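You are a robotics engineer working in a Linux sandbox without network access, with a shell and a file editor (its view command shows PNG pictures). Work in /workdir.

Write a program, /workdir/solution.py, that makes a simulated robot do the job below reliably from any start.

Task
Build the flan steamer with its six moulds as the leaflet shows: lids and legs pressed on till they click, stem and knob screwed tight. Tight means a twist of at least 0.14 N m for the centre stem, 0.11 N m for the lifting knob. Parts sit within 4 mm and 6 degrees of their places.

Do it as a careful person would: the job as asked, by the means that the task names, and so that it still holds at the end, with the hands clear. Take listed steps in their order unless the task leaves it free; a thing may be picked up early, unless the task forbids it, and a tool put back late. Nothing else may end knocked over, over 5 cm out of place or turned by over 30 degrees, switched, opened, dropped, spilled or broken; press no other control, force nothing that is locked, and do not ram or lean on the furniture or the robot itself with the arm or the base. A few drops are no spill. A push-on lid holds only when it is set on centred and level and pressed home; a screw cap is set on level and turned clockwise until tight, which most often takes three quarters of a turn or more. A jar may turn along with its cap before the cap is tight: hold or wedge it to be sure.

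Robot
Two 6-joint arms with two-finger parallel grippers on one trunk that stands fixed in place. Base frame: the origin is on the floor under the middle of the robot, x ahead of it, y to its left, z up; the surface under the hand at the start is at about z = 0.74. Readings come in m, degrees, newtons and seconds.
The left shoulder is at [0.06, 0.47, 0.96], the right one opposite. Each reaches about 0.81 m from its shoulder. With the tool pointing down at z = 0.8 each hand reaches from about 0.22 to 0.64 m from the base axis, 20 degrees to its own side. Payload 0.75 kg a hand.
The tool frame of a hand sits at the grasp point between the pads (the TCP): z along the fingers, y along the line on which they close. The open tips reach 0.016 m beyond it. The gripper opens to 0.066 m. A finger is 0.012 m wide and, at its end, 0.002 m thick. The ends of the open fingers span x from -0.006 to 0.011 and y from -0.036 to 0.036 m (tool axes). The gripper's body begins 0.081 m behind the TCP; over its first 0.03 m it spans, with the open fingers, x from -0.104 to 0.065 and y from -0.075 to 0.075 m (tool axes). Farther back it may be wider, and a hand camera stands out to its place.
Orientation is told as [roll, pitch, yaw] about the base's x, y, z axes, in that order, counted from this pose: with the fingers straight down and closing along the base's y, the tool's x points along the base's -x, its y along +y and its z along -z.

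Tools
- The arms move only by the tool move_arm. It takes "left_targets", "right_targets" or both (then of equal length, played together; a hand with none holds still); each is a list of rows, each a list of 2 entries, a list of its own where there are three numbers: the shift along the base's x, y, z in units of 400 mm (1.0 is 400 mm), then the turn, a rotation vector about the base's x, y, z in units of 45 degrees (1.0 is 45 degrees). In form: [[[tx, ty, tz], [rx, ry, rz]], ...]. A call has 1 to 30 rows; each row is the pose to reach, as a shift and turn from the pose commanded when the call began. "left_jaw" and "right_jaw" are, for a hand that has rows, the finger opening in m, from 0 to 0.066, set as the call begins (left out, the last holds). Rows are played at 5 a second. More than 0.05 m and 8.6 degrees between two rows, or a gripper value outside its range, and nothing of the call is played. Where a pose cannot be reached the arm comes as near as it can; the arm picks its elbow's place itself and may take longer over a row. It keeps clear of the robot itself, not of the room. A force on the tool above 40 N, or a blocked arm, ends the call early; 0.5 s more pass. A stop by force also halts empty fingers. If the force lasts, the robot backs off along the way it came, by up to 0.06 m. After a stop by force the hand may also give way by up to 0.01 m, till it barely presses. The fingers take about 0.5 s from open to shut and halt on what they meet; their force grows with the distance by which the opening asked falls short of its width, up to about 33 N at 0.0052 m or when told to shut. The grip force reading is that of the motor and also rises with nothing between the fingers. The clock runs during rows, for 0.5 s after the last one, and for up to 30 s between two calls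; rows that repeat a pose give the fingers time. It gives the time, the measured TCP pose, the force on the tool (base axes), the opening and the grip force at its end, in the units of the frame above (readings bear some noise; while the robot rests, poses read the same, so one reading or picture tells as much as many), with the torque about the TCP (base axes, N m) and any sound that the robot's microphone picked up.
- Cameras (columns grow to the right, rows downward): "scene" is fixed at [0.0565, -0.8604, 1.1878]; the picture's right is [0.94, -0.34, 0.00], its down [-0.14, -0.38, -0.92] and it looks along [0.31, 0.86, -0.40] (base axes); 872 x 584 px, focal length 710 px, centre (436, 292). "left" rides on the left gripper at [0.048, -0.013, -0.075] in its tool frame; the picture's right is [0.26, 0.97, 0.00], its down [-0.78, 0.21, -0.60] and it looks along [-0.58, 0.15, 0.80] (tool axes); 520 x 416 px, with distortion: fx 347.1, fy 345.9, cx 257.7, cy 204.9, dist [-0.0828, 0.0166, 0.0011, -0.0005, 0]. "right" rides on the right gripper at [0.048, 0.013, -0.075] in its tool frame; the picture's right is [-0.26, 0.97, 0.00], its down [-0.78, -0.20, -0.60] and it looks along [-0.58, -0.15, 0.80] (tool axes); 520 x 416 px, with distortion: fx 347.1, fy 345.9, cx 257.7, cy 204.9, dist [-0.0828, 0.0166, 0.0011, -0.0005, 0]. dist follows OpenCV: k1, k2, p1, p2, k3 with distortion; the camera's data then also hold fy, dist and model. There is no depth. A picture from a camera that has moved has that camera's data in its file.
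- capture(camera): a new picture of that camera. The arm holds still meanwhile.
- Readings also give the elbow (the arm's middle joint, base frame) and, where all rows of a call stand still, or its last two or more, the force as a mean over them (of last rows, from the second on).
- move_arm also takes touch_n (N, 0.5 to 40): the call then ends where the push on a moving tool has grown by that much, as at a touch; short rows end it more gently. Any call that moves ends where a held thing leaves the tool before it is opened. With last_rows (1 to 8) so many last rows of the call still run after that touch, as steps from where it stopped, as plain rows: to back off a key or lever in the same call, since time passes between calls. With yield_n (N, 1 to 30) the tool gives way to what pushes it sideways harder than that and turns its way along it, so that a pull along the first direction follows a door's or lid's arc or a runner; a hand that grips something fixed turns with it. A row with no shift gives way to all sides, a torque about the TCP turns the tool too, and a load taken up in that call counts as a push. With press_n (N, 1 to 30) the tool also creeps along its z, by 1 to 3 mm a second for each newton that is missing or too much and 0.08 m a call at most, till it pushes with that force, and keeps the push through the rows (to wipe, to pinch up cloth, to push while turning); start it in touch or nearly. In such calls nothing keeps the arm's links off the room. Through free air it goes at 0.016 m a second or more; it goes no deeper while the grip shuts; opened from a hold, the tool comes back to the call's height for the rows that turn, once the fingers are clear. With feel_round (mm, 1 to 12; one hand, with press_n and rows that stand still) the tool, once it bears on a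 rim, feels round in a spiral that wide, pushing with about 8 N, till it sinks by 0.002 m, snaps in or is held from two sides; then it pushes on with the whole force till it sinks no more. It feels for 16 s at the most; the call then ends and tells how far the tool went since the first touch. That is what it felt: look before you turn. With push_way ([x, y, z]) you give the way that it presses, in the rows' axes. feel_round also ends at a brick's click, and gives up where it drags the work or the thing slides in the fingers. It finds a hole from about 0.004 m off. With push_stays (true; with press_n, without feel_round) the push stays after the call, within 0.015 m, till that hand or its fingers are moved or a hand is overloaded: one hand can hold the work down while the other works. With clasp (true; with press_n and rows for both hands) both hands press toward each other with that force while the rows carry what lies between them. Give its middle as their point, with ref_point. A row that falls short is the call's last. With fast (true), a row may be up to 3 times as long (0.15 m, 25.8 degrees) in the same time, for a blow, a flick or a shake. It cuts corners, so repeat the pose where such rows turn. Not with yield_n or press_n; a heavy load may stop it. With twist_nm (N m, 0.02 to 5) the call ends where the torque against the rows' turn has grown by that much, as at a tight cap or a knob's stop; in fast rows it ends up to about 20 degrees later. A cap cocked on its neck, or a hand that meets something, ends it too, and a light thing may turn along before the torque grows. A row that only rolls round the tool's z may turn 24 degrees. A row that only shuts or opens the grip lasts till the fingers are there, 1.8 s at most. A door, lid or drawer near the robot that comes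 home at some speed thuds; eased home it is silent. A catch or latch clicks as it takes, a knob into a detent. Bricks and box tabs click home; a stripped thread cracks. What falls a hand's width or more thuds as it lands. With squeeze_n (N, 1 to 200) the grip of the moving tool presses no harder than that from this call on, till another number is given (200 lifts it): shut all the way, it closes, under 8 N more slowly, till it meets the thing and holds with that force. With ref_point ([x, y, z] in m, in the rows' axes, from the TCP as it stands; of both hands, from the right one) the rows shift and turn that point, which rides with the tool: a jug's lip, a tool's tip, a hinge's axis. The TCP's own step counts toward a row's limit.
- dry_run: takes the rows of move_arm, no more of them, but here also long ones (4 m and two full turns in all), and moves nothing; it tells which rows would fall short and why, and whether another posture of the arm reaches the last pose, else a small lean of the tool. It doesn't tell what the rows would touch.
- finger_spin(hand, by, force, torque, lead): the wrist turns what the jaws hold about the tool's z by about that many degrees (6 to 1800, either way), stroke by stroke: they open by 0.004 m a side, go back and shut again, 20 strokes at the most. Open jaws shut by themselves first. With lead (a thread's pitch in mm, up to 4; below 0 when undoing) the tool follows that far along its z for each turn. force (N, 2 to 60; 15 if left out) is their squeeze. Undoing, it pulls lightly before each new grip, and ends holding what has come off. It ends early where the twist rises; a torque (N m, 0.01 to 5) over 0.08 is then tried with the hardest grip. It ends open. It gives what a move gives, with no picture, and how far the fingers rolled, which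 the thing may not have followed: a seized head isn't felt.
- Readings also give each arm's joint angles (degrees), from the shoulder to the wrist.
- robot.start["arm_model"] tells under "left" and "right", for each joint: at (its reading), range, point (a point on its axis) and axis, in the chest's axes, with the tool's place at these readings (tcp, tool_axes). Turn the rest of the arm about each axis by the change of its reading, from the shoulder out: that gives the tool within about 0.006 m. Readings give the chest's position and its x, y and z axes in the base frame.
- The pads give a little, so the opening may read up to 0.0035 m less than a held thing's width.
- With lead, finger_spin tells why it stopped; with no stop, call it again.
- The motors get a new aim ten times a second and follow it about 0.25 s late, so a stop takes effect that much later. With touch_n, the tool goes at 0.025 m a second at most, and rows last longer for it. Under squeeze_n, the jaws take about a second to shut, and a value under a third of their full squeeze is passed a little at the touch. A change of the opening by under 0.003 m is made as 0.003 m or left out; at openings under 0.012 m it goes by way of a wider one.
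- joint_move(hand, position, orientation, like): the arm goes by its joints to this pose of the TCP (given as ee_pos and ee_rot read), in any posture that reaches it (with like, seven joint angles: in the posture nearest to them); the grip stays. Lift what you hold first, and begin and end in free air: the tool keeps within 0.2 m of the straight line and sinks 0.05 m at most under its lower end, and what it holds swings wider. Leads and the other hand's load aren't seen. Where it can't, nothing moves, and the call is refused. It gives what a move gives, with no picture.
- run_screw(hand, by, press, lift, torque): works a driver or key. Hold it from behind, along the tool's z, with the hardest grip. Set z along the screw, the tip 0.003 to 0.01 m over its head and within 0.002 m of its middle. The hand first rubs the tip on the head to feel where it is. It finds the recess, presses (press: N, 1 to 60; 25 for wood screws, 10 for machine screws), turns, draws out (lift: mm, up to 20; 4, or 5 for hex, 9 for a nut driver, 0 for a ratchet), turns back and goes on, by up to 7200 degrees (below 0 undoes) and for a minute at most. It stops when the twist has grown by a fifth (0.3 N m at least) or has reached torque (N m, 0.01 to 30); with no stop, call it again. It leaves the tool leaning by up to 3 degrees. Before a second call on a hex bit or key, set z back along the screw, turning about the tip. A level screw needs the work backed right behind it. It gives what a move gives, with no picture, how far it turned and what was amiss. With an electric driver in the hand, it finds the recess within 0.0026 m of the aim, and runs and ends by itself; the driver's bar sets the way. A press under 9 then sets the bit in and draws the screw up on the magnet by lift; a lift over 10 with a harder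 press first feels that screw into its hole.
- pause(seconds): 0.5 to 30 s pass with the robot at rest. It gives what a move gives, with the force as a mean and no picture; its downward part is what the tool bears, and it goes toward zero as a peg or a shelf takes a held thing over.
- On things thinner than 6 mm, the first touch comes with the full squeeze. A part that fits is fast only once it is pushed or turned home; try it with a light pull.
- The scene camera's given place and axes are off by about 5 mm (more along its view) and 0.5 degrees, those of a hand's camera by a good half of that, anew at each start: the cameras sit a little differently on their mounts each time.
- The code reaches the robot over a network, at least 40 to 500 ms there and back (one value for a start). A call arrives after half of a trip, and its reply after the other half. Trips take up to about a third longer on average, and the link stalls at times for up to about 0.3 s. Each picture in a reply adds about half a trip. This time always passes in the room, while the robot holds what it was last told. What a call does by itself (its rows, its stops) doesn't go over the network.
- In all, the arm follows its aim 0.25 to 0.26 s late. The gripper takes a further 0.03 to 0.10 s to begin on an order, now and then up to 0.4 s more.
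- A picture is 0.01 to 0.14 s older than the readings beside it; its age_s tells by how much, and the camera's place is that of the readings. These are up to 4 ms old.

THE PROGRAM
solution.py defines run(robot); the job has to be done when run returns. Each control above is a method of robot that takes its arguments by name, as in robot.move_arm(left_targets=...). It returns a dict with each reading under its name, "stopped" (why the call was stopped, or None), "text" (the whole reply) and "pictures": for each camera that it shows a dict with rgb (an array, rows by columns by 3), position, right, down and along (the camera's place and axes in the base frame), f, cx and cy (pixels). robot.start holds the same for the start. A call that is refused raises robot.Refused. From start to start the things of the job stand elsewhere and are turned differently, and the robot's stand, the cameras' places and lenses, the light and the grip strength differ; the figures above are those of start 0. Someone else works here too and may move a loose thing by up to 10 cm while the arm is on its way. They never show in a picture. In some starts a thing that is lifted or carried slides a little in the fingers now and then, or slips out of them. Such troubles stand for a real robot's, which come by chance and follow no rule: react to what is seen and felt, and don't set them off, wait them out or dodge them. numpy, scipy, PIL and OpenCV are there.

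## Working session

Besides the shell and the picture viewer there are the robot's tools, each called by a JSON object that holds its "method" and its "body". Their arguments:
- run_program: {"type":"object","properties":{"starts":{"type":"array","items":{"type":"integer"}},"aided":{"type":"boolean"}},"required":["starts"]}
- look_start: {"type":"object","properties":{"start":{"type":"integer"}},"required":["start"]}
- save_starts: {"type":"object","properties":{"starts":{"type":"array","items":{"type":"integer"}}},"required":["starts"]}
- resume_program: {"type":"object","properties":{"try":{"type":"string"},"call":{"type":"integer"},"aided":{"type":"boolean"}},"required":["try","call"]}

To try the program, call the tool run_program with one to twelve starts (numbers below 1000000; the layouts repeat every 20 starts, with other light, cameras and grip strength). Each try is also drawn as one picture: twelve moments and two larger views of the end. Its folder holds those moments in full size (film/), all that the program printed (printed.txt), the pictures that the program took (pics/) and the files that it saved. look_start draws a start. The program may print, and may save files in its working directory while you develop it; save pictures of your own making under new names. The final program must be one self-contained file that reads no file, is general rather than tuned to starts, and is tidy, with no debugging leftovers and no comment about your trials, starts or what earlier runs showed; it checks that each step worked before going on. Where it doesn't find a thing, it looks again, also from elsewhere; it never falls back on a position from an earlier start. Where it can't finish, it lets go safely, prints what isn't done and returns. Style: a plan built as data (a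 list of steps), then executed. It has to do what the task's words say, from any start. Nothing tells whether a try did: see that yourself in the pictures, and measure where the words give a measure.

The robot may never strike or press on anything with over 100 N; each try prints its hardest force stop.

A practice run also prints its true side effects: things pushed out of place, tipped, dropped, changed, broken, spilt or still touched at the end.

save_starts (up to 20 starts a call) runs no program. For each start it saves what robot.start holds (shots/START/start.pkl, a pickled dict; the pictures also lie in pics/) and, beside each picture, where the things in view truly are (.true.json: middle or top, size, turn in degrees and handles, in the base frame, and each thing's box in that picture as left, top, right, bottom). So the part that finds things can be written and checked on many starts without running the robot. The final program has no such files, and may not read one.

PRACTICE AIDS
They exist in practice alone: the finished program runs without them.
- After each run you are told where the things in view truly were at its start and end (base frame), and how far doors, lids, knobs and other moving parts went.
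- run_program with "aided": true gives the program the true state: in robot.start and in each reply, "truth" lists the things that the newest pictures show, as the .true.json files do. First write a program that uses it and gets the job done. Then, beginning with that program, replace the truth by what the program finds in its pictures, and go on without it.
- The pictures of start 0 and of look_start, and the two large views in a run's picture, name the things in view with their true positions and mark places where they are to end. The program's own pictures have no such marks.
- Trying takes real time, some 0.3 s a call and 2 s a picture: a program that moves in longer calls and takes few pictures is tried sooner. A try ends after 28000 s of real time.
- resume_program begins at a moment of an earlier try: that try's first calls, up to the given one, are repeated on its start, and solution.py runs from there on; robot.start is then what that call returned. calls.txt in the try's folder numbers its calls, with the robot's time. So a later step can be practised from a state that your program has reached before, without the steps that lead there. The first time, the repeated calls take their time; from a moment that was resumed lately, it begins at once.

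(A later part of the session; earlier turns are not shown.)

```bash
cd /workdir && ls && cat build.sh && cat ex/r.py && wc -l src/* && ls runs | tail -12
```

```text
__pycache__
a1.py
a2.py
a3.py
build.sh
dev.py
dr.py
dr2.py
ed.py
ex
exp.py
explib.py
f1.py
f2.py
g1.py
g2.py
g3.py
g4.py
g5.py
g6.py
g7.py
h1.py
h2.py
h3.py
k1.py
k2.py
k3.py
k4.py
k5.py
k6.py
k7.py
k8.py
k9.py
kin.py
l1.py
lg.py
mon.sh
mont.py
old
p1.py
pics
plot.py
rs.py
runs
s1.py
s2.py
s3.py
s4.py
s5.py
s6.py
s7.py
s8.py
s9.py
shots
show.py
sl.py
sl2.py
solution.py
src
st.py
st2.py
start0
t1.py
tmp
tw.py
u1.py
u2.py
u3.py
vis0.py
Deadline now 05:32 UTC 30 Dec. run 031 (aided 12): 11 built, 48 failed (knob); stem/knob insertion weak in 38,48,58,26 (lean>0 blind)
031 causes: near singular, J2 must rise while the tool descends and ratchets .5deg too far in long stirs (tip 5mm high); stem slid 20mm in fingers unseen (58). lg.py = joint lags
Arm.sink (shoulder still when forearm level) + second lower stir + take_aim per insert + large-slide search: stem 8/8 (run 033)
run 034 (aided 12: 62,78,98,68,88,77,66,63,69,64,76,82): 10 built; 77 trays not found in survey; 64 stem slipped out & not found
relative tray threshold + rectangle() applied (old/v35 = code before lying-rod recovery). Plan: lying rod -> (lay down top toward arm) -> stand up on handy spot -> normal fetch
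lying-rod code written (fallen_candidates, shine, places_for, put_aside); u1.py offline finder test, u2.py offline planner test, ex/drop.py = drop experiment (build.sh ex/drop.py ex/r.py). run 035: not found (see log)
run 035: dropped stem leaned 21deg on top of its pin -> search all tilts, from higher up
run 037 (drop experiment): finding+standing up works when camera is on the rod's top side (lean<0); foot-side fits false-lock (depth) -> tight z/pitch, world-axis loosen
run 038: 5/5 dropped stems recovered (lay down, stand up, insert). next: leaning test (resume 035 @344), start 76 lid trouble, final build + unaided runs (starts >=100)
#!/bin/bash
# build.sh [experiment file]: dev build; without argument the final build
cd /workdir
if [ -z "$1" ]; then cat $(ls src/*.py | grep -v 90_dev) > solution.py; else cat src/*.py "$@" > solution.py; fi
python -m py_compile solution.py && wc -l solution.py
Dev.resume='/workdir/runs/034_start64/state333.pkl'; Dev.stop_after=6; Dev.limit=3000
_ls=load_state
def load_state(path,robot):
    b=_ls(path,robot);stem=b.room.loose('stem')[0];b.room.forget(stem);b.arm.note(robot.start);b.arm.take_aim();b.search('stem',[b.room.last_seen['stem']]);return b
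  139 src/10_geom.py
  124 src/20_shapes.py
  359 src/30_vision.py
  121 src/35_finding.py
  218 src/40_arm.py
  172 src/50_room.py
  190 src/60_planning.py
  580 src/70_job.py
  113 src/90_dev.py
 2016 total
034_start68
034_start69
034_start76
034_start77
034_start78
034_start82
034_start88
034_start98
035_start64
036_start64
037_start64
038_start64
```

{"method": "resume_program", "body": {"try": "035_start64", "call": 343, "aided": true}}

```text
start 64: the program ran to its end; ended at 869 s after 101 calls; force stops 0; side effects: none; picture: runs/039_start64/film.png
truly, at the start (base frame, m): steamer base middle [0.492, 0.008, 0.753], turned -90.0 degrees; pudding mould middle [0.753, 0.375, 0.761], turned -146.0 degrees; pudding mould middle [0.575, 0.295, 0.765], turned -90.0 degrees; pudding mould middle [0.592, 0.198, 0.765], turned -180.0 degrees; pudding mould middle [0.499, 0.376, 0.765], turned 93.0 degrees; pudding mould middle [0.364, 0.377, 0.765], turned 178.0 degrees; pudding mould middle [0.472, 0.186, 0.765], turned 110.0 degrees; steamer shelf middle [0.539, -0.205, 0.756], turned -90.0 degrees; mould lid middle [0.342, 0.473, 0.751], turned -62.0 degrees; mould lid middle [0.429, 0.291, 0.755], turned 75.0 degrees; mould lid middle [0.373, 0.203, 0.755], turned -90.0 degrees; mould lid middle [0.373, -0.163, 0.755], turned -90.0 degrees; mould lid middle [0.373, -0.255, 0.755], turned -90.0 degrees; mould lid middle [0.405, -0.356, 0.755], turned -142.0 degrees; shelf leg middle [0.595, -0.323, 0.782], turned -90.0 degrees; shelf leg middle [0.56, -0.367, 0.782], turned -90.0 degrees
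truly, at the end (base frame, m): steamer base middle [0.35, -0.013, 0.753], turned -93.0 degrees; pudding mould middle [0.753, 0.375, 0.761], turned -146.0 degrees; pudding mould middle [0.575, 0.295, 0.765], turned -90.0 degrees; pudding mould middle [0.592, 0.198, 0.765], turned -180.0 degrees; pudding mould middle [0.379, 0.03, 0.774], turned 38.0 degrees; pudding mould middle [0.375, -0.059, 0.774], turned 116.0 degrees; pudding mould middle [0.299, -0.01, 0.774], turned 38.0 degrees; steamer shelf middle [0.35, -0.013, 0.833], turned -93.0 degrees; mould lid middle [0.299, -0.01, 0.8], turned 160.0 degrees; mould lid middle [0.429, 0.291, 0.755], turned 75.0 degrees; mould lid middle [0.373, 0.203, 0.755], turned -90.0 degrees; mould lid middle [0.373, -0.163, 0.755], turned -90.0 degrees; mould lid middle [0.379, 0.03, 0.8], turned -64.0 degrees; mould lid middle [0.375, -0.059, 0.8], turned 109.0 degrees; shelf leg middle [0.32, 0.048, 0.792], turned -61.0 degrees; shelf leg middle [0.419, -0.017, 0.792], turned 27.0 degrees
put_on stem: a part slipped out
Traceback (most recent call last):
<run_path>.Trouble: dev stop
```

```bash
cd /workdir && cat src/10_geom.py src/20_shapes.py src/30_vision.py
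```

```text
"""Builds the two-tier flan steamer with both arms.

The parts are found and followed by fitting their edges to the pictures. The same fit learns how
far the arms truly are from their readings. The job itself is the list PLAN at the end.
"""
import contextlib
import functools
import itertools
from typing import NamedTuple

import cv2
import numpy as np
from scipy.spatial.transform import Rotation

MM = 1e-3
DEG = np.pi / 180
UP = np.array([0.0, 0.0, 1.0])
TABLE_Z = 0.74
TRAY_Z = 0.744


# ---------------------------------------------------------------- frames

def rot_x(a):
    c, s = np.cos(a), np.sin(a)
    return np.array([[1, 0, 0], [0, c, -s], [0, s, c]])


def rot_y(a):
    c, s = np.cos(a), np.sin(a)
    return np.array([[c, 0, s], [0, 1, 0], [-s, 0, c]])


def rot_z(a):
    c, s = np.cos(a), np.sin(a)
    return np.array([[c, -s, 0], [s, c, 0], [0, 0, 1]])


def rot_exp(vector):
    return cv2.Rodrigues(np.array(vector, float))[0]


def rot_log(matrix):
    return Rotation.from_matrix(matrix).as_rotvec()


def turn_onto(a, b):
    """The smallest rotation that takes direction a to direction b."""
    axis = np.cross(a, b)
    return rot_exp(axis / (norm(axis) + 1e-12) * np.arctan2(norm(axis), a @ b))


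def frame(p=(0, 0, 0), rotation=np.eye(3)):
    pose = np.eye(4)
    pose[:3, :3], pose[:3, 3] = rotation, p
    return pose


def inverse(pose):
    return frame(-pose[:3, 3] @ pose[:3, :3], pose[:3, :3].T)


def apply(pose, points):
    return np.asarray(points) @ pose[:3, :3].T + pose[:3, 3]


def shifted(pose, by):
    return frame(by) @ pose


def norm(v):
    return np.linalg.norm(v, axis=-1)


def wrap(angle, period=2 * np.pi):
    return (angle + period / 2) % period - period / 2


def bearing(v):
    return np.arctan2(v[1], v[0])


def tilt(pose):
    return np.arccos(np.clip(pose[2, 2], -1, 1))


def twists(pose):
    """Twists about the base origin for shifts along and turns about a frame's own axes."""
    axes = pose[:3, :3]
    return np.block([[axes, np.cross(pose[:3, 3], axes.T).T], [np.zeros((3, 3)), axes]])


def cross(a, b):
    return a[..., [1, 2, 0]] * b[..., [2, 0, 1]] - a[..., [2, 0, 1]] * b[..., [1, 2, 0]]


def small_move(x):
    return frame(x[:3], rot_exp(x[3:]))


# ---------------------------------------------------------------- arm geometry

SIDE = {"left": -1, "right": 1}
UPPER_ARM = np.array([0.05955, 0.0, 0.3])
FOREARM = 0.3
HAND = 0.1997
FINGERS_DOWN = np.diag([-1.0, 1.0, -1.0])


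def tool_axes(yaw, lean=0.0):
    """Fingers down, closing level, camera looking along yaw; lean swings the tips that way."""
    return rot_z(yaw) @ rot_y(-lean) @ FINGERS_DOWN


def forward(shoulder, q):
    """The tool's pose, and each joint's axis and a point on it."""
    waist = rot_z(q[0])
    elbow = shoulder + waist @ rot_y(q[1]) @ UPPER_ARM
    fore = waist @ rot_y(q[1] + q[2] - np.pi / 2) @ rot_x(q[3])
    wrist = elbow + fore[:, 0] * FOREARM
    hand = fore @ rot_y(q[4]) @ rot_x(q[5])
    axes = np.array([UP, waist[:, 1], waist[:, 1], fore[:, 0], fore[:, 1], hand[:, 0]])
    points = np.array([shoulder, shoulder, elbow, wrist, wrist, wrist])
    return frame(wrist + hand[:, 0] * HAND, hand @ rot_y(np.pi / 2)), axes, points


def joints_for(shoulder, pose):
    """Joint angles for a tool pose, elbow up; the arm is straight where the pose is out of reach."""
    wrist = pose[:3, 3] - pose[:3, 2] * HAND - shoulder
    upper, crook = norm(UPPER_ARM), np.arctan2(UPPER_ARM[0], UPPER_ARM[2])
    cosine = np.clip((wrist @ wrist - upper ** 2 - FOREARM ** 2) / (2 * upper * FOREARM), -1, 1)
    bend = np.arccos(cosine)
    rise = np.arctan2(FOREARM * np.sin(bend), upper + FOREARM * cosine)
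    q = [bearing(wrist), np.arctan2(norm(wrist[:2]), wrist[2]) - rise - crook, bend + crook]
    m = (rot_z(q[0]) @ rot_y(q[1] + q[2] - np.pi / 2)).T @ pose[:3, :3] @ rot_y(-np.pi / 2)
    return np.array(q + [np.arctan2(m[1, 0], -m[2, 0]), np.arccos(np.clip(m[0, 0], -1, 1)),
                         np.arctan2(m[0, 1], m[0, 2])])


# ---------------------------------------------------------------- shapes of the parts

def slices(profile):
    """Radii and heights of discs, at most 15 mm apart, that together bound a turned body."""
    found = {}
    for a, b in zip(profile, profile[1:]):
        for r, z in np.linspace(a[:2], b[:2], 2 + int(abs(b[1] - a[1]) / 15)):
            found[round(z)] = max(r, found.get(round(z), 0))
    return [(r, z) for z, r in found.items() if r > 0]


class Shape:
    """A part made of turned bodies and flat bars, given in mm with the origin under its middle.

    A body is (x, y, profile). The profile runs from the bottom up the outside and down the inside
    as (radius, height, weight); the weight says how well that corner shows as an edge.
    A bar is (bearing, from radius, to radius, half width, bottom, top). An octagon is (radius, height).
    """

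    def __init__(self, bodies, bars=(), octagons=()):
        self.octagons = MM * np.array(octagons)
        self.circles = np.array([(x * MM, y * MM, r * MM, z * MM, w)
                                 for x, y, profile in bodies for r, z, w in profile if w])
        self.bands = MM * np.array([(x, y, a[0], a[1], b[0], b[1] + 0.01 * (a[1] == b[1]))
                                    for x, y, profile in bodies for a, b in zip(profile, profile[1:])])
        self.discs = MM * np.array([(x, y, z, r) for x, y, profile in bodies for r, z in slices(profile)])
        self.bars = [(rot_z(bar[0]), *(MM * np.array(bar[1:]))) for bar in bars]
        self.radius = (norm(self.bands[:, :2]) + self.bands[:, [2, 4]].max(1)).max()
        self.height = self.bands[:, [3, 5]].max()

    def edges(self, eye, step):
        """Points, tangents and weights of the edges seen from eye, hidden ones included."""
        found = []

        def add_line(a, b, weight):
            n = max(2, int(norm(b - a) / step))
            along = (np.arange(n)[:, None] + 0.5) / n
            found.append((a + along * (b - a), np.tile((b - a) / norm(b - a), (n, 1)), np.full(n, weight)))

        for x, y, r, z, weight in self.circles:
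            n = max(10, int(2 * np.pi * r / step))
            a = np.arange(n) * 2 * np.pi / n
            found.append((np.c_[x + r * np.cos(a), y + r * np.sin(a), np.full(n, z)],
                          np.c_[-np.sin(a), np.cos(a), np.zeros(n)], np.full(n, weight)))
        for x, y, r0, z0, r1, z1 in self.bands:
            if z1 - z0 < 4 * MM:
                continue
            cosine = (r0 + (r1 - r0) * (eye[2] - z0) / (z1 - z0)) / norm(eye[:2] - (x, y))
            for sign in (-1, 1) if abs(cosine) < 0.97 else ():
                out = rot_z(bearing(eye[:2] - (x, y)) + sign * np.arccos(cosine))[:, 0]
                add_line((x, y, z0) + out * r0, (x, y, z1) + out * r1, 1.0)
        for turn, start, end, half, _, top in self.bars:
            for y in (-half, half):
                add_line(turn @ (start, y, top), turn @ (end, y, top), 1.0)
        for (r, z), k in itertools.product(self.octagons, range(8)):
            add_line(rot_z((k - 0.5) * 45 * DEG) @ (r, 0, z), rot_z((k + 0.5) * 45 * DEG) @ (r, 0, z), 1.0)
        return [np.concatenate(column) for column in zip(*found)]

    def hides(self, points, eye, skip=0.8 * MM):
        """Which of the points this part hides from eye."""
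        ray = eye - points
        ray /= norm(ray)[:, None]
        ray[np.abs(ray[:, 2]) < 1e-6, 2] = 1e-6
        x, y, r0, z0, r1, z1 = self.bands.T[:, :, None]
        t0, t1 = (z0 - points[:, 2]) / ray[:, 2], (z1 - points[:, 2]) / ray[:, 2]
        near, far = np.maximum(np.minimum(t0, t1), skip), np.maximum(t0, t1)
        slope = (r1 - r0) / (z1 - z0)
        dx, dy, r, dr = points[:, 0] - x, points[:, 1] - y, r0 + slope * (points[:, 2] - z0), slope * ray[:, 2]
        a = ray[:, 0] ** 2 + ray[:, 1] ** 2 - dr ** 2 + 1e-12
        b = dx * ray[:, 0] + dy * ray[:, 1] - r * dr
        gaps = np.array([np.hypot(dx + t * ray[:, 0], dy + t * ray[:, 1]) - (r + t * dr)
                         for t in (near, far, np.clip(-b / a, near, far))])
        hidden = ((far > near) & (gaps.min(0) < -0.02 * MM) & (gaps.max(0) > -0.02 * MM)).any(0)
        for turn, _, end, half, bottom, top in self.bars:
            for z in (bottom, top):
                t = (z - points[:, 2]) / ray[:, 2]
                hit = (points + t[:, None] * ray) @ turn
                hidden |= (t > skip) & (hit[:, 0] > 0) & (hit[:, 0] < end) & (np.abs(hit[:, 1]) < half)
        return hidden


SPOKES = [k * 120 * DEG for k in range(3)]
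PEGS = [rot_z(a) @ (68, 0, 0) for a in SPOKES]
SEATS = [rot_z(a) @ (-52, 0, 0) for a in SPOKES]


def spider(z, hub, spoke_end):
    """The base or the shelf: three seats and three spokes whose underside lies at z."""
    seat = [(0, z, 0), (26, z, 0.4), (26.1, z + 10, 1), (24, z + 10, 0), (23, z + 9, 0.4),
            (23, z + 3.6, 0.7), (0, z + 3.6, 0)]
    bodies = [(0, 0, hub)] + [(*p[:2], spoke_end) for p in PEGS] + [(*p[:2], seat) for p in SEATS]
    bars = [(a, 13, 60, 5, z, z + 3) for a in SPOKES] + [(a + np.pi, 13, 26, 5, z, z + 3) for a in SPOKES]
    return Shape(bodies, bars)


SHAPES = {
    "base": spider(10, [(0, 10, 0), (12, 10, 0), (12, 13, 0), (2.9, 13, 0.6), (2.9, 26, 0), (2, 27, 0.3), (0, 27, 0)],
                   [(0, 0, 0), (7.8, 0, 0), (7.8, 10, 0), (9, 10, 0), (9.1, 13, 1), (2.9, 13, 0.6), (2.9, 21, 0.3),
                    (2, 22, 0), (0, 22, 0)]),
    "shelf": spider(0, [(6.5, 0, 0), (11, 0, 0), (11, 3, 0.3), (11, 24, 1), (8, 24, 0), (6.5, 22.6, 0.7), (6.5, 0, 0)],
                    [(3.5, 0, 0), (9, 0, 0.5), (9, 6, 1), (5, 6, 0.4), (3.5, 4.3, 0.6), (3.5, 0, 0)]),
    "mould": Shape([(0, 0, [(0, 0, 0), (20, 0, 0), (21.7, 3, 0.4), (27, 35, 0), (27.1, 42, 1), (24.2, 42, 1),
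                            (19.2, 4.5, 0.4), (0, 4.5, 0)])]),
    "lid": Shape([(0, 0, [(0, 0, 0), (30.5, 0, 0.8), (30.5, 8, 1), (8.5, 10, 0.5), (9, 20.5, 0.6), (7.5, 22, 0),
                          (0, 22, 0)])]),
    "leg": Shape([(0, 0, [(0, 0, 0), (7, 0, 1), (7, 68, 1), (2.9, 68, 0.4), (2.9, 76, 0.3), (2, 77, 0), (0, 77, 0)])]),
    "stem": Shape([(0, 0, [(0, 0, 0), (6, 0, 1), (6, 92, 0), (11.8, 92, 1), (11.8, 144, 1), (2.8, 144, 0.4),
                           (2.8, 154, 0.3), (0, 154, 0)])]),
    "knob": Shape([(0, 0, [(0, 0, 0), (10.5, 0, 0.5), (10.5, 14.5, 0), (18.4, 14.5, 0), (18.4, 18, 0), (18.4, 21, 0),
                           (18.4, 24, 0), (0, 28, 0)])], octagons=[(20, 14.5), (20, 24)]),
}
RODS = ("stem", "leg")  # these may lean or lie after a fall

# Corners of the near and the far finger as the right camera sees them, in mm from the pad's plane:
# the first four are its outline round the tip, the rest its mount.
FINGERS = MM * np.array([
    [(15.7, 14.3, -16.1), (9.2, 0.1, 16.6), (-1.5, 0.2, 17.2), (-20.6, 5.3, -41.4),
     (24, 8, -39), (26, 30, -40), (16, 36, -53), (-10, 30, -60), (-22, 4, -60)],
    [(15.3, -13.3, -15.3), (8.8, 0.4, 16.5), (-1.7, 0.1, 17.1), (-17.8, -3.3, -35.2),
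     (20, -1, -35), (22, -32, -33), (17, -40, -42), (-10, -30, -70), (-22, -2, -70)]])
PAD_MIDDLE = 3 * MM
TIP = 17 * MM


# ---------------------------------------------------------------- pictures

def sample(image, uv):
    """The image's values at pixel positions of any shape; zero outside it."""
    flat = uv.reshape(-1, 2).astype(np.float32)
    count, width = len(flat), 4096 if len(flat) > 4096 else max(len(flat), 1)
    flat = np.resize(flat, (max(1, -(-count // width)), width, 2))
    values = cv2.remap(image, flat, None, cv2.INTER_LINEAR)
    return values.reshape(-1, *image.shape[2:])[:count].reshape(uv.shape[:-1] + image.shape[2:])


def picture_pose(picture):
    axes = np.c_[picture["right"], picture["down"], picture["along"]]
    return frame(picture["position"], Rotation.from_matrix(axes).as_matrix())


class View:
    """One picture, with its lens, its edge maps and the node that carries the camera."""

    def __init__(self, picture, camera, opening):
        self.camera = camera
        self.reading = picture_pose(picture) @ inverse(camera.local)
        self.rgb = np.asarray(picture["rgb"])
        self.focal = np.array([picture["f"], picture.get("fy", picture["f"])])
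        self.centre = np.array([picture["cx"], picture["cy"]])
        self.dist = np.array(picture.get("dist", np.zeros(5)))
        levels = np.sqrt(cv2.GaussianBlur(self.rgb.astype(np.float32), (0, 0), 0.7) + 12) * 22
        gx, gy = cv2.Scharr(levels, -1, 1, 0) / 32, cv2.Scharr(levels, -1, 0, 1) / 32
        self.tensor = np.dstack([(gx * gx).sum(2), (gx * gy).sum(2), (gy * gy).sum(2)])
        self.floor = max(3.0, 1.6 * np.sqrt(np.median(self.tensor[..., 0] + self.tensor[..., 2])))
        self.clear = np.pad(np.ones(np.subtract(self.rgb.shape[:2], 6), np.float32), 3)
        self.opening = opening

    def recalled(self):
        """Sets the arm's reading to the one that it had for this picture."""
        self.camera.parent.read(self.reading)
        return self

    def project(self, points, pose=None):
        pose = self.camera.pose() if pose is None else pose
        local = (points - pose[:3, 3]) @ pose[:3, :3]
        depth = np.maximum(local[..., 2], MM)
        x, y = np.clip(local[..., 0] / depth, -1.6, 1.6), np.clip(local[..., 1] / depth, -1.6, 1.6)
        k1, k2, p1, p2 = self.dist[:4]
        r2 = x * x + y * y
        radial = 1 + r2 * (k1 + r2 * k2)
        return np.stack([x * radial + 2 * p1 * x * y + p2 * (r2 + 2 * x * x),
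                         y * radial + p1 * (r2 + 2 * y * y) + 2 * p2 * x * y], -1) * self.focal + self.centre

    def shows(self, points):
        """Which points are in the picture and not behind a finger."""
        uv = self.project(points)
        between_pads = np.abs(apply(inverse(self.camera.parent.pose()), points)[:, 1]) < self.opening / 2 + 2 * MM
        inside = ((uv > 3) & (uv < np.subtract(self.rgb.shape[1::-1], 4))).all(1)
        return np.where(between_pads, inside, sample(self.clear, uv) > 0.99)

    def project_edges(self, points, tangents, pose=None):
        """Pixel positions and unit normals of edge points."""
        pose = self.camera.pose() if pose is None else pose
        uv = self.project(points, pose)
        along = self.project(points + 1e-4 * tangents, pose) - uv
        along /= norm(along)[..., None] + 1e-12
        return uv, np.stack([along[..., 1], -along[..., 0]], -1)

    @functools.lru_cache(maxsize=6)
    def edge_field(self, blur):
        xx, xy, yy = cv2.split(self.tensor)
        peak = cv2.dilate(xx + yy, np.ones((3, 3), np.uint8))
        weight = self.clear * ((xx + yy) / (peak + 1e-6)) ** 2 / (peak + (1.5 * self.floor) ** 2)
        field = np.dstack([(xx - yy) * weight, 2 * xy * weight]) * np.hypot(1, 1.5 * blur)
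        return cv2.GaussianBlur(field.astype(np.float32), (0, 0), blur)

    def agreement(self, uv, normals, blur):
        """About 1 where the picture has an edge across the normal, 0 in blank or cluttered places."""
        values = sample(self.edge_field(blur), uv)
        nx, ny = normals[..., 0], normals[..., 1]
        return np.minimum(values[..., 0] * (nx * nx - ny * ny) + values[..., 1] * 2 * nx * ny, 1)

    def nearest_edges(self, uv, normals, reach):
        """For each point the offset along its normal to the best edge nearby, and how sure it is."""
        offsets = np.arange(-reach - 0.5, reach + 0.51, 0.5)
        t = sample(self.tensor, uv[:, None] + offsets[:, None] * normals[:, None])
        nx, ny = normals[:, :1], normals[:, 1:]
        across = np.maximum(t[..., 0] * nx * nx + 2 * t[..., 1] * nx * ny + t[..., 2] * ny * ny, 0)
        aligned = across > 0.75 * (t[..., 0] + t[..., 2])
        g = cv2.blur(np.sqrt(across), (3, 1))
        mid = g[:, 1:-1]
        peaks = (mid > g[:, :-2]) & (mid >= g[:, 2:]) & (mid > self.floor) & aligned[:, 1:-1]
        merit = peaks * np.minimum(mid, 5 * self.floor) * np.exp(-(offsets[1:-1] / reach) ** 2)
        rows, best = np.arange(len(uv)), merit.argmax(1) + 1
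        a, b, c = g[rows, best - 1], g[rows, best], g[rows, best + 1]
        offset = offsets[best] + np.clip(0.25 * (a - c) / np.minimum(a - 2 * b + c, -1e-6), -0.5, 0.5)
        return offset, (merit.max(1) > 0) * np.minimum(b / (3 * self.floor), 1)


# ---------------------------------------------------------------- what is known, and how well

class Belief:
    """Mean and covariance of small corrections to all poses and to the arms' readings."""

    def __init__(self):
        self.x = np.zeros(0)
        self.cov = np.zeros((0, 0))

    def add(self, sigmas):
        span = slice(len(self.x), len(self.x) + len(sigmas))
        self.x = np.r_[self.x, np.zeros(len(sigmas))]
        self.cov = np.pad(self.cov, (0, len(sigmas)))
        self.loosen(span, sigmas)
        return span

    def loosen(self, span, sigmas):
        self.cov[span, span] += np.diag(np.square(sigmas))

    def fade(self, span, keep, sigmas):
        """Keeps only this share of what is known about the span."""
        self.x[span] *= keep
        self.cov[span, :] *= keep
        self.cov[:, span] *= keep
        self.loosen(span, np.sqrt(1 - keep ** 2) * np.asarray(sigmas))

    def snapshot(self):
        return self.x.copy(), self.cov.copy()

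    def restore(self, snapshot):
        self.x, self.cov = (array.copy() for array in snapshot)

    def solve(self, prior, jacobian, residual, weight):
        """Best state for measurements linearised at the present one, and the covariance it takes off."""
        used = np.flatnonzero(np.abs(jacobian).sum(0))
        j = jacobian[:, used]
        info = j.T @ (j * weight[:, None])
        spread = self.cov[:, used]
        mix = np.linalg.inv(np.eye(len(used)) + info @ spread[used])
        pull = mix @ (j.T @ (weight * (j @ (self.x - prior)[used] - residual)))
        return prior + spread @ pull, spread @ mix @ info @ spread.T, pull @ spread[used] @ pull


def spread(across, along, tip, turn):
    """Sigmas of a pose in its own axes, from mm and degrees."""
    return np.array([across * MM, across * MM, along * MM, tip * DEG, tip * DEG, turn * DEG])


class Node:
    """A frame that stands in the room or rides on another one."""

    def __init__(self, belief, parent, local, sigmas):
        self.belief, self.parent, self.local = belief, parent, local
        self.span = belief.add(sigmas)

    def relative(self):
        return self.local @ small_move(self.belief.x[self.span])

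    def pose(self):
        return self.parent.pose() @ self.relative() if self.parent else self.relative()

    def place(self):
        return self.pose()[:3, 3]

    def jacobian(self):
        j = self.parent.jacobian() if self.parent else np.zeros((6, len(self.belief.x)))
        j[:, self.span] = twists(self.pose())
        return j

    def put(self, parent, local, sigmas):
        self.parent, self.local = parent, local
        self.belief.fade(self.span, 0.0, sigmas)

    def loosen(self, sigmas, about=None):
        """Adds doubt along and about the axes of a frame; left out, those of the room at the node's place."""
        mix = twists(inverse(self.pose()) @ (frame(self.place()) if about is None else about))
        self.belief.cov[self.span, self.span] += mix * np.square(sigmas) @ mix.T


class Part(Node):
    def __init__(self, belief, kind, pose, sigmas):
        super().__init__(belief, None, pose, sigmas)
        self.kind, self.shape = kind, SHAPES[kind]

    def rides_on(self, node):
        return self is node or isinstance(self.parent, Part) and self.parent.rides_on(node)

    def lies(self):
        return tilt(self.pose()) > 60 * DEG

    def doubt(self, across, along, tip, turn):
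        """Sigmas of its pose; the turn of a round part that stands does not count."""
        counts = self.kind in ("base", "shelf", "knob") or tilt(self.pose()) > 6 * DEG
        return spread(across, along, tip, turn if counts else 0.001)


class Tool:
    """An arm's true tool frame: the read joints plus fixed offsets, flex under weight, and play."""

    OFFSET = DEG * np.array([1.0, 1.2, 1.8, 3.0, 2.5, 3.0])
    FLEX = DEG * np.array([0.01, 0.8, 1.0, 4.0, 5.0, 0.01])
    PLAY = DEG * np.array([0.05, 0.06, 0.08, 0.15, 0.15, 0.15])

    def __init__(self, belief, shoulder):
        self.belief, self.shoulder = belief, shoulder
        self.offset, self.flex, self.play = (belief.add(s) for s in (self.OFFSET, self.FLEX, self.PLAY))
        self.q = None

    def load(self, q, weight=0):
        """Gravity's torque on the joints, in kg m."""
        pose, axes, points = forward(self.shoulder, q)
        masses = [(0.5, points[2], 2), (0.8, points[3], 3), (0.9, apply(pose, (-0.01, 0, -0.1)), 6), (weight, pose[:3, 3], 3)]
        return sum(mass * (axes * cross(at - points, -UP)).sum(1) * (np.arange(6) < joints)
                   for mass, at, joints in masses)

    def read(self, pose):
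        q = joints_for(self.shoulder, pose)
        if self.q is not None:
            self.belief.fade(self.play, np.exp(-np.abs(q - self.q).max() / (15 * DEG)), self.PLAY)
        self.q, self.torque = q, self.load(q)

    def error(self, torque):
        x = self.belief.x
        return x[self.offset] + x[self.flex] * torque + x[self.play]

    def pose(self):
        return forward(self.shoulder, self.q + self.error(self.torque))[0]

    def jacobian(self):
        _, axes, points = forward(self.shoulder, self.q + self.error(self.torque))
        j = np.zeros((6, len(self.belief.x)))
        j[:, self.offset] = j[:, self.play] = np.c_[np.cross(points, axes), axes].T
        j[:, self.flex] = j[:, self.play] * self.torque
        return j

    def reading_for(self, pose):
        """The joint readings at which the tool truly has this pose."""
        q = joints_for(self.shoulder, pose)
        return q - self.error(self.load(q))


# ---------------------------------------------------------------- fitting edges

def outline(view, part, others=(), pixels=3.0, pose=None):
    """The part's edges that the view can see: points and tangents in its frame, and weights."""
    pose = part.pose() if pose is None else pose
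    eye = view.camera.place()
    middle = apply(pose, (0, 0, part.shape.height / 2))
    step = pixels * norm(eye - middle) / view.focal[0]
    points, tangents, weights = part.shape.edges(apply(inverse(pose), eye), step)
    world = apply(pose, points)
    seen = np.flatnonzero(view.shows(world))
    for thing in [part] + [other for other in others if other is not part]:
        into = inverse(pose if thing is part else thing.pose())
        local, local_eye = apply(into, world[seen]), apply(into, eye)
        size = np.hypot(thing.shape.radius, thing.shape.height / 2)
        ray = local_eye - local
        near = norm(np.cross(ray, local - (0, 0, thing.shape.height / 2))) < size * norm(ray)
        if near.any():
            seen = np.delete(seen, np.flatnonzero(near)[thing.shape.hides(local[near], local_eye)])
    return points[seen], tangents[seen], weights[seen]


def balanced(weights, normals):
    """Weights that sum to one and keep long straight edges from outvoting the rest."""
    alike = normals @ normals.T
    for _ in range(4):
        alike *= alike
    weights = weights / np.sqrt(alike @ weights + 1e-3)
    return weights / weights.sum()


def edge_rows(view, node, points, tangents):
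    """Pixels and normals of a node's edge points, and how each pixel moves with the state."""
    pose, camera = node.pose(), view.camera.pose()
    world = apply(pose, points)
    uv, normals = view.project_edges(world, tangents @ pose[:3, :3].T, camera)
    slope = ((view.project(world + 1e-5 * np.eye(3)[:, None], camera) - uv) * normals).sum(2).T / 1e-5
    return uv, normals, np.c_[slope, np.cross(world, slope)] @ (node.jacobian() - view.camera.jacobian())


def refine(view, outlines, prior, reaches=(3, 2, 2, 1.5, 1.5)):
    """Moves the state till the outlines lie on edges. Gives each node's share of matched edge,
    the covariance this takes off, and how surprising the new state is."""
    belief = view.camera.belief
    for reach in reaches:
        rows, shares = [], {}
        for node, (points, tangents, weights) in outlines.items():
            uv, normals, jacobian = edge_rows(view, node, points, tangents)
            offset, sure = view.nearest_edges(uv, normals, reach)
            trust = weights * sure * min(1.0, 120 / weights.sum())
            rows.append((jacobian, -offset, trust / (1 + (2.5 * offset / reach) ** 2)))
            shares[node] = balanced(weights, normals) @ ((sure > 0) & (np.abs(offset) < 0.9))
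        belief.x, gain, surprise = belief.solve(prior, *(np.concatenate(column) for column in zip(*rows)))
    return shares, gain, surprise


def best_shift(view, uv, normals, weights, reach, blur):
    """The shift of an outline in the picture, within reach, that puts most of it on edges."""
    steps = np.arange(-int(reach / blur), int(reach / blur) + 1) * blur
    shifts = np.stack(np.meshgrid(steps, steps), -1).reshape(-1, 2)
    scores = view.agreement(uv + shifts[:, None], normals, blur) @ weights / weights.sum()
    return scores.max(), shifts[scores.argmax()]


def search(view, outlines, prior, tries):
    """Tries states drawn from the belief, each slid to where it matches best; gives the best few."""
    belief = view.camera.belief
    thin = max(1, sum(len(o[0]) for o in outlines.values()) // 130)
    rows = [(*edge_rows(view, node, o[0][::thin], o[1][::thin]), o[2][::thin]) for node, o in outlines.items()]
    uv, normals, jacobian, weights = (np.concatenate(column) for column in zip(*rows))
    used = np.flatnonzero(np.abs(jacobian).sum(0))
    values, vectors = np.linalg.eigh(belief.cov[np.ix_(used, used)])
    root = vectors * np.sqrt(np.maximum(values, 0))
    doubt = norm(jacobian[:, used] @ root).max()
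    blur = 1.0 if doubt < 6 else 2.0
    dice = np.random.default_rng(0)
    found = []
    for k in range(tries if doubt > 1.5 else 1):
        draw = root @ dice.normal(size=len(used)) * (k > 0)
        slide = np.linalg.lstsq(normals, jacobian[:, used] @ draw, rcond=None)[0]
        moved = uv + normals * (jacobian[:, used] @ draw - normals @ slide)[:, None]
        score, shift = best_shift(view, moved, normals, weights, np.clip(3 * doubt, 2, 60), blur)
        found.append((score, ((moved + shift - uv) * normals).sum(1)))
    found.sort(key=lambda entry: -entry[0])
    return [belief.solve(prior, jacobian, -offsets, weights)[0] for _, offsets in found[:4]]


def fit(view, parts, others=(), need=0.55, tries=16):
    """Fits parts that hang together to a view; see fit_outlines."""
    def outlines():
        seen = {part: outline(view, part, others) for part in parts}
        return {part: o for part, o in seen.items() if o[2].sum() > 8}

    return fit_outlines(view, outlines, need, tries)


def fit_outlines(view, outlines, need, tries):
    """Changes the belief only if the outlines match the view well enough.
    Gives the share of them that matched, or None if too little of them is in view."""
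    belief = view.camera.belief
    prior = belief.x.copy()

    def total(seen, shares):
        return np.average([shares[p] for p in seen], weights=[seen[p][2].sum() for p in seen])

    seen = outlines()
    if sum(o[2].sum() for o in seen.values()) < 15:
        return None
    results = []
    for belief.x in search(view, seen, prior, tries):
        shares, _, surprise = refine(view, seen, prior, (4, 3, 2, 1.5))
        results.append((total(seen, shares) - 0.003 * surprise, belief.x))
    belief.x = max(results, key=lambda entry: entry[0])[1]
    seen = outlines() or seen
    shares, gain, surprise = refine(view, seen, prior, (2, 1.5, 1.5))
    share = total(seen, shares) - 0.003 * max(0, surprise - 20)
    if share < need:
        belief.x = prior
    else:
        belief.cov = belief.cov - (gain + gain.T) / 2
    return share
```

```bash
cd /workdir && cat runs/039_start64/log.txt | cut -c1-220 | tail -80
```

```text
 391  742s    sight stem 1 s3.0 0.83 [ 426.7 -266.3  744.3]
 391  742s take stem right [ 426.7 -266.3  744.3] yaw 30 lean -0 
 393  749s    sight stem 1 s3.0 0.86 [ 426.7 -267.5  744.2]
 395  751s    sight stem 1 s0.7 0.80 [ 427.1 -267.4  744. ]
 395  751s   settled [-0.5  0.1 -0.2] q [29 21 99  2 60  0]
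 396  752s   closed 22.9
 397  754s  insert [357.4 -22.  753.7] yaw 30 lean -0
 400  758s    sight stem 1 s0.1 0.05 [  2.1  -0.1 127.1]
 400  758s    sight stem 1 s3.0 0.17 [  2.1  -0.1 127.1]
 400  758s    sight stem 1 s2.5 0.14 [  2.1  -0.1 127.1]
 400  758s    sight stem 1 s3.0 0.28 [  2.   -0.1 135.1]
 400  758s    sight stem 1 s3.0 0.37 [  2.   -0.1 143.1]
 400  758s    sight stem 1 s3.0 0.29 [  2.   -0.1 151.1]
 400  758s    sight stem 1 s3.0 0.32 [  2.   -0.1 159.1]
 400  758s    sight base 11 s2.0 0.67 [351.9 -17.2 739.1]
 402  768s    sight stem 1 s0.1 0.09 [  2.1  -0.1 127.1]
 402  768s    sight stem 1 s3.0 0.17 [  2.1  -0.1 127.1]
 402  768s    sight stem 1 s2.5 0.26 [  2.1  -0.1 127.1]
 402  768s    sight stem 1 s3.0 0.32 [  2.   -0.1 135.1]
 402  768s    sight stem 1 s3.0 0.41 [  2.   -0.1 143.1]
 402  768s    sight stem 1 s3.0 0.25 [  2.   -0.1 151.1]
 402  768s    sight stem 1 s3.0 0.08 [  2.   -0.1 159.1]
 402  768s    sight base 11 s2.0 0.68 [351.  -17.3 738.9]
 406  782s   settled [-0.2 -0.5  0.5] q [57 41 43  2 95  2]
 407  789s   sunk [3.6 3.4 8.8] push 15.1
 408  789s    sight stem 1 s0.1 0.07 [  2.1  -0.1 127.1]
 408  789s    sight stem 1 s3.0 0.00 [  2.1  -0.1 127.1]
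 408  789s    sight stem 1 s2.5 0.03 [  2.1  -0.1 127.1]
 408  789s    sight stem 1 s3.0 0.01 [  2.   -0.1 135.1]
 408  789s    sight stem 1 s3.0 0.40 [  2.   -0.1 143.1]
 408  789s    sight stem 1 s3.0 0.05 [  2.   -0.1 151.1]
 408  789s    sight stem 1 s3.0 0.34 [  2.   -0.1 159.1]
 408  789s    sight base 11 s2.0 0.69 [350.9 -17.1 738.8]
 410  800s    sight stem 1 s0.1 0.04 [  2.1  -0.1 127.1]
 410  800s    sight stem 1 s3.0 0.04 [  2.1  -0.1 127.1]
 410  800s    sight stem 1 s2.5 0.05 [  2.1  -0.1 127.1]
 410  800s    sight stem 1 s3.0 0.32 [  2.   -0.1 135.1]
 410  800s    sight stem 1 s3.0 0.00 [  2.   -0.1 143.1]
 410  800s    sight stem 1 s3.0 0.12 [  2.   -0.1 151.1]
 410  800s    sight stem 1 s3.0 0.08 [  2.   -0.1 159.1]
 410  800s    sight base 11 s2.0 0.67 [350.6 -17.2 738.8]
 412  812s   settled [ 0.7 -0.1  0.1] q [57 41 44  2 94  2]
 413  818s   sunk [3.2 2.5 8.4] push 14.6
 414  818s    sight stem 1 s0.1 0.05 [  2.1  -0.1 127.1]
 414  818s    sight stem 1 s3.0 0.00 [  2.1  -0.1 127.1]
 414  818s    sight stem 1 s2.5 0.13 [  2.1  -0.1 127.1]
 414  818s    sight stem 1 s3.0 0.66 [ 32.4  -3.  148.3]
 414  818s    sight base 11 s2.0 0.79 [350.9 -16.8 738.8]
 416  825s    sight stem 1 s0.1 0.37 [ 32.4  -3.  148.3]
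 416  825s    sight stem 1 s3.0 0.59 [ 43.2  -3.4 146. ]
 416  825s    sight base 11 s2.0 0.81 [350.5 -16.9 738.7]
 419  830s   settled [ 0.  -0.2 -0.8] q [57 25 69  3 69  1]
 420  836s   sunk [-0.4  0.1  3.2] push 1.9
 421  843s   sunk [-0.3 -1.2  1.7] push 1.5
 422  843s    sight stem 1 s0.1 0.25 [ 43.2  -3.4 146. ]
 422  843s    sight stem 1 s3.0 0.69 [ 38.   -2.2 146.5]
 422  843s    sight base 11 s2.0 0.85 [350.5 -16.8 738.6]
 424  848s    sight stem 1 s0.1 0.72 [ 38.2  -2.  146.4]
 424  848s    sight base 11 s2.0 0.80 [351.2 -16.4 738.4]
 426  851s   settled [ 0.1  0.2 -0.5] q [57 30 75  2 59  2]
 427  857s   sunk [-0.2 -0.5 -0.6] push 2.4
 428  857s    sight stem 1 s0.1 0.66 [ 38.1  -1.8 146.3]
 428  857s    sight base 11 s2.0 0.72 [350.9 -17.7 738.1]
 429  860s   in [0.2 1.  4.1] tilt 0.3 push 11.8
 433  864s    sight base 11 s2.0 0.77 [350.6 -18.9 738. ]
 433  864s    sight stem 1 s0.0 0.82 [-0.3  0.5 18.2]
 433  864s   seated [ 0.4 -0.4  0.4]
 433  864s ===== tighten stem cpu 214
Traceback (most recent call last):
  File "solution.py", line 2008, in run
    for step in PLAN[Dev.step:]: b.carry_out(step)
                                 ~~~~~~~~~~~^^^^^^
  File "solution.py", line 1961, in g
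    if before and Dev.robot: before(*a,**k)
                             ~~~~~~^^^^^^^^
  File "solution.py", line 1972, in _step
    if Dev.step>Dev.stop_after: raise Trouble('dev stop')
                                ^^^^^^^^^^^^^^^^^^^^^^^^^
<run_path>.Trouble: dev stop
 434  869s END cpu 214
```

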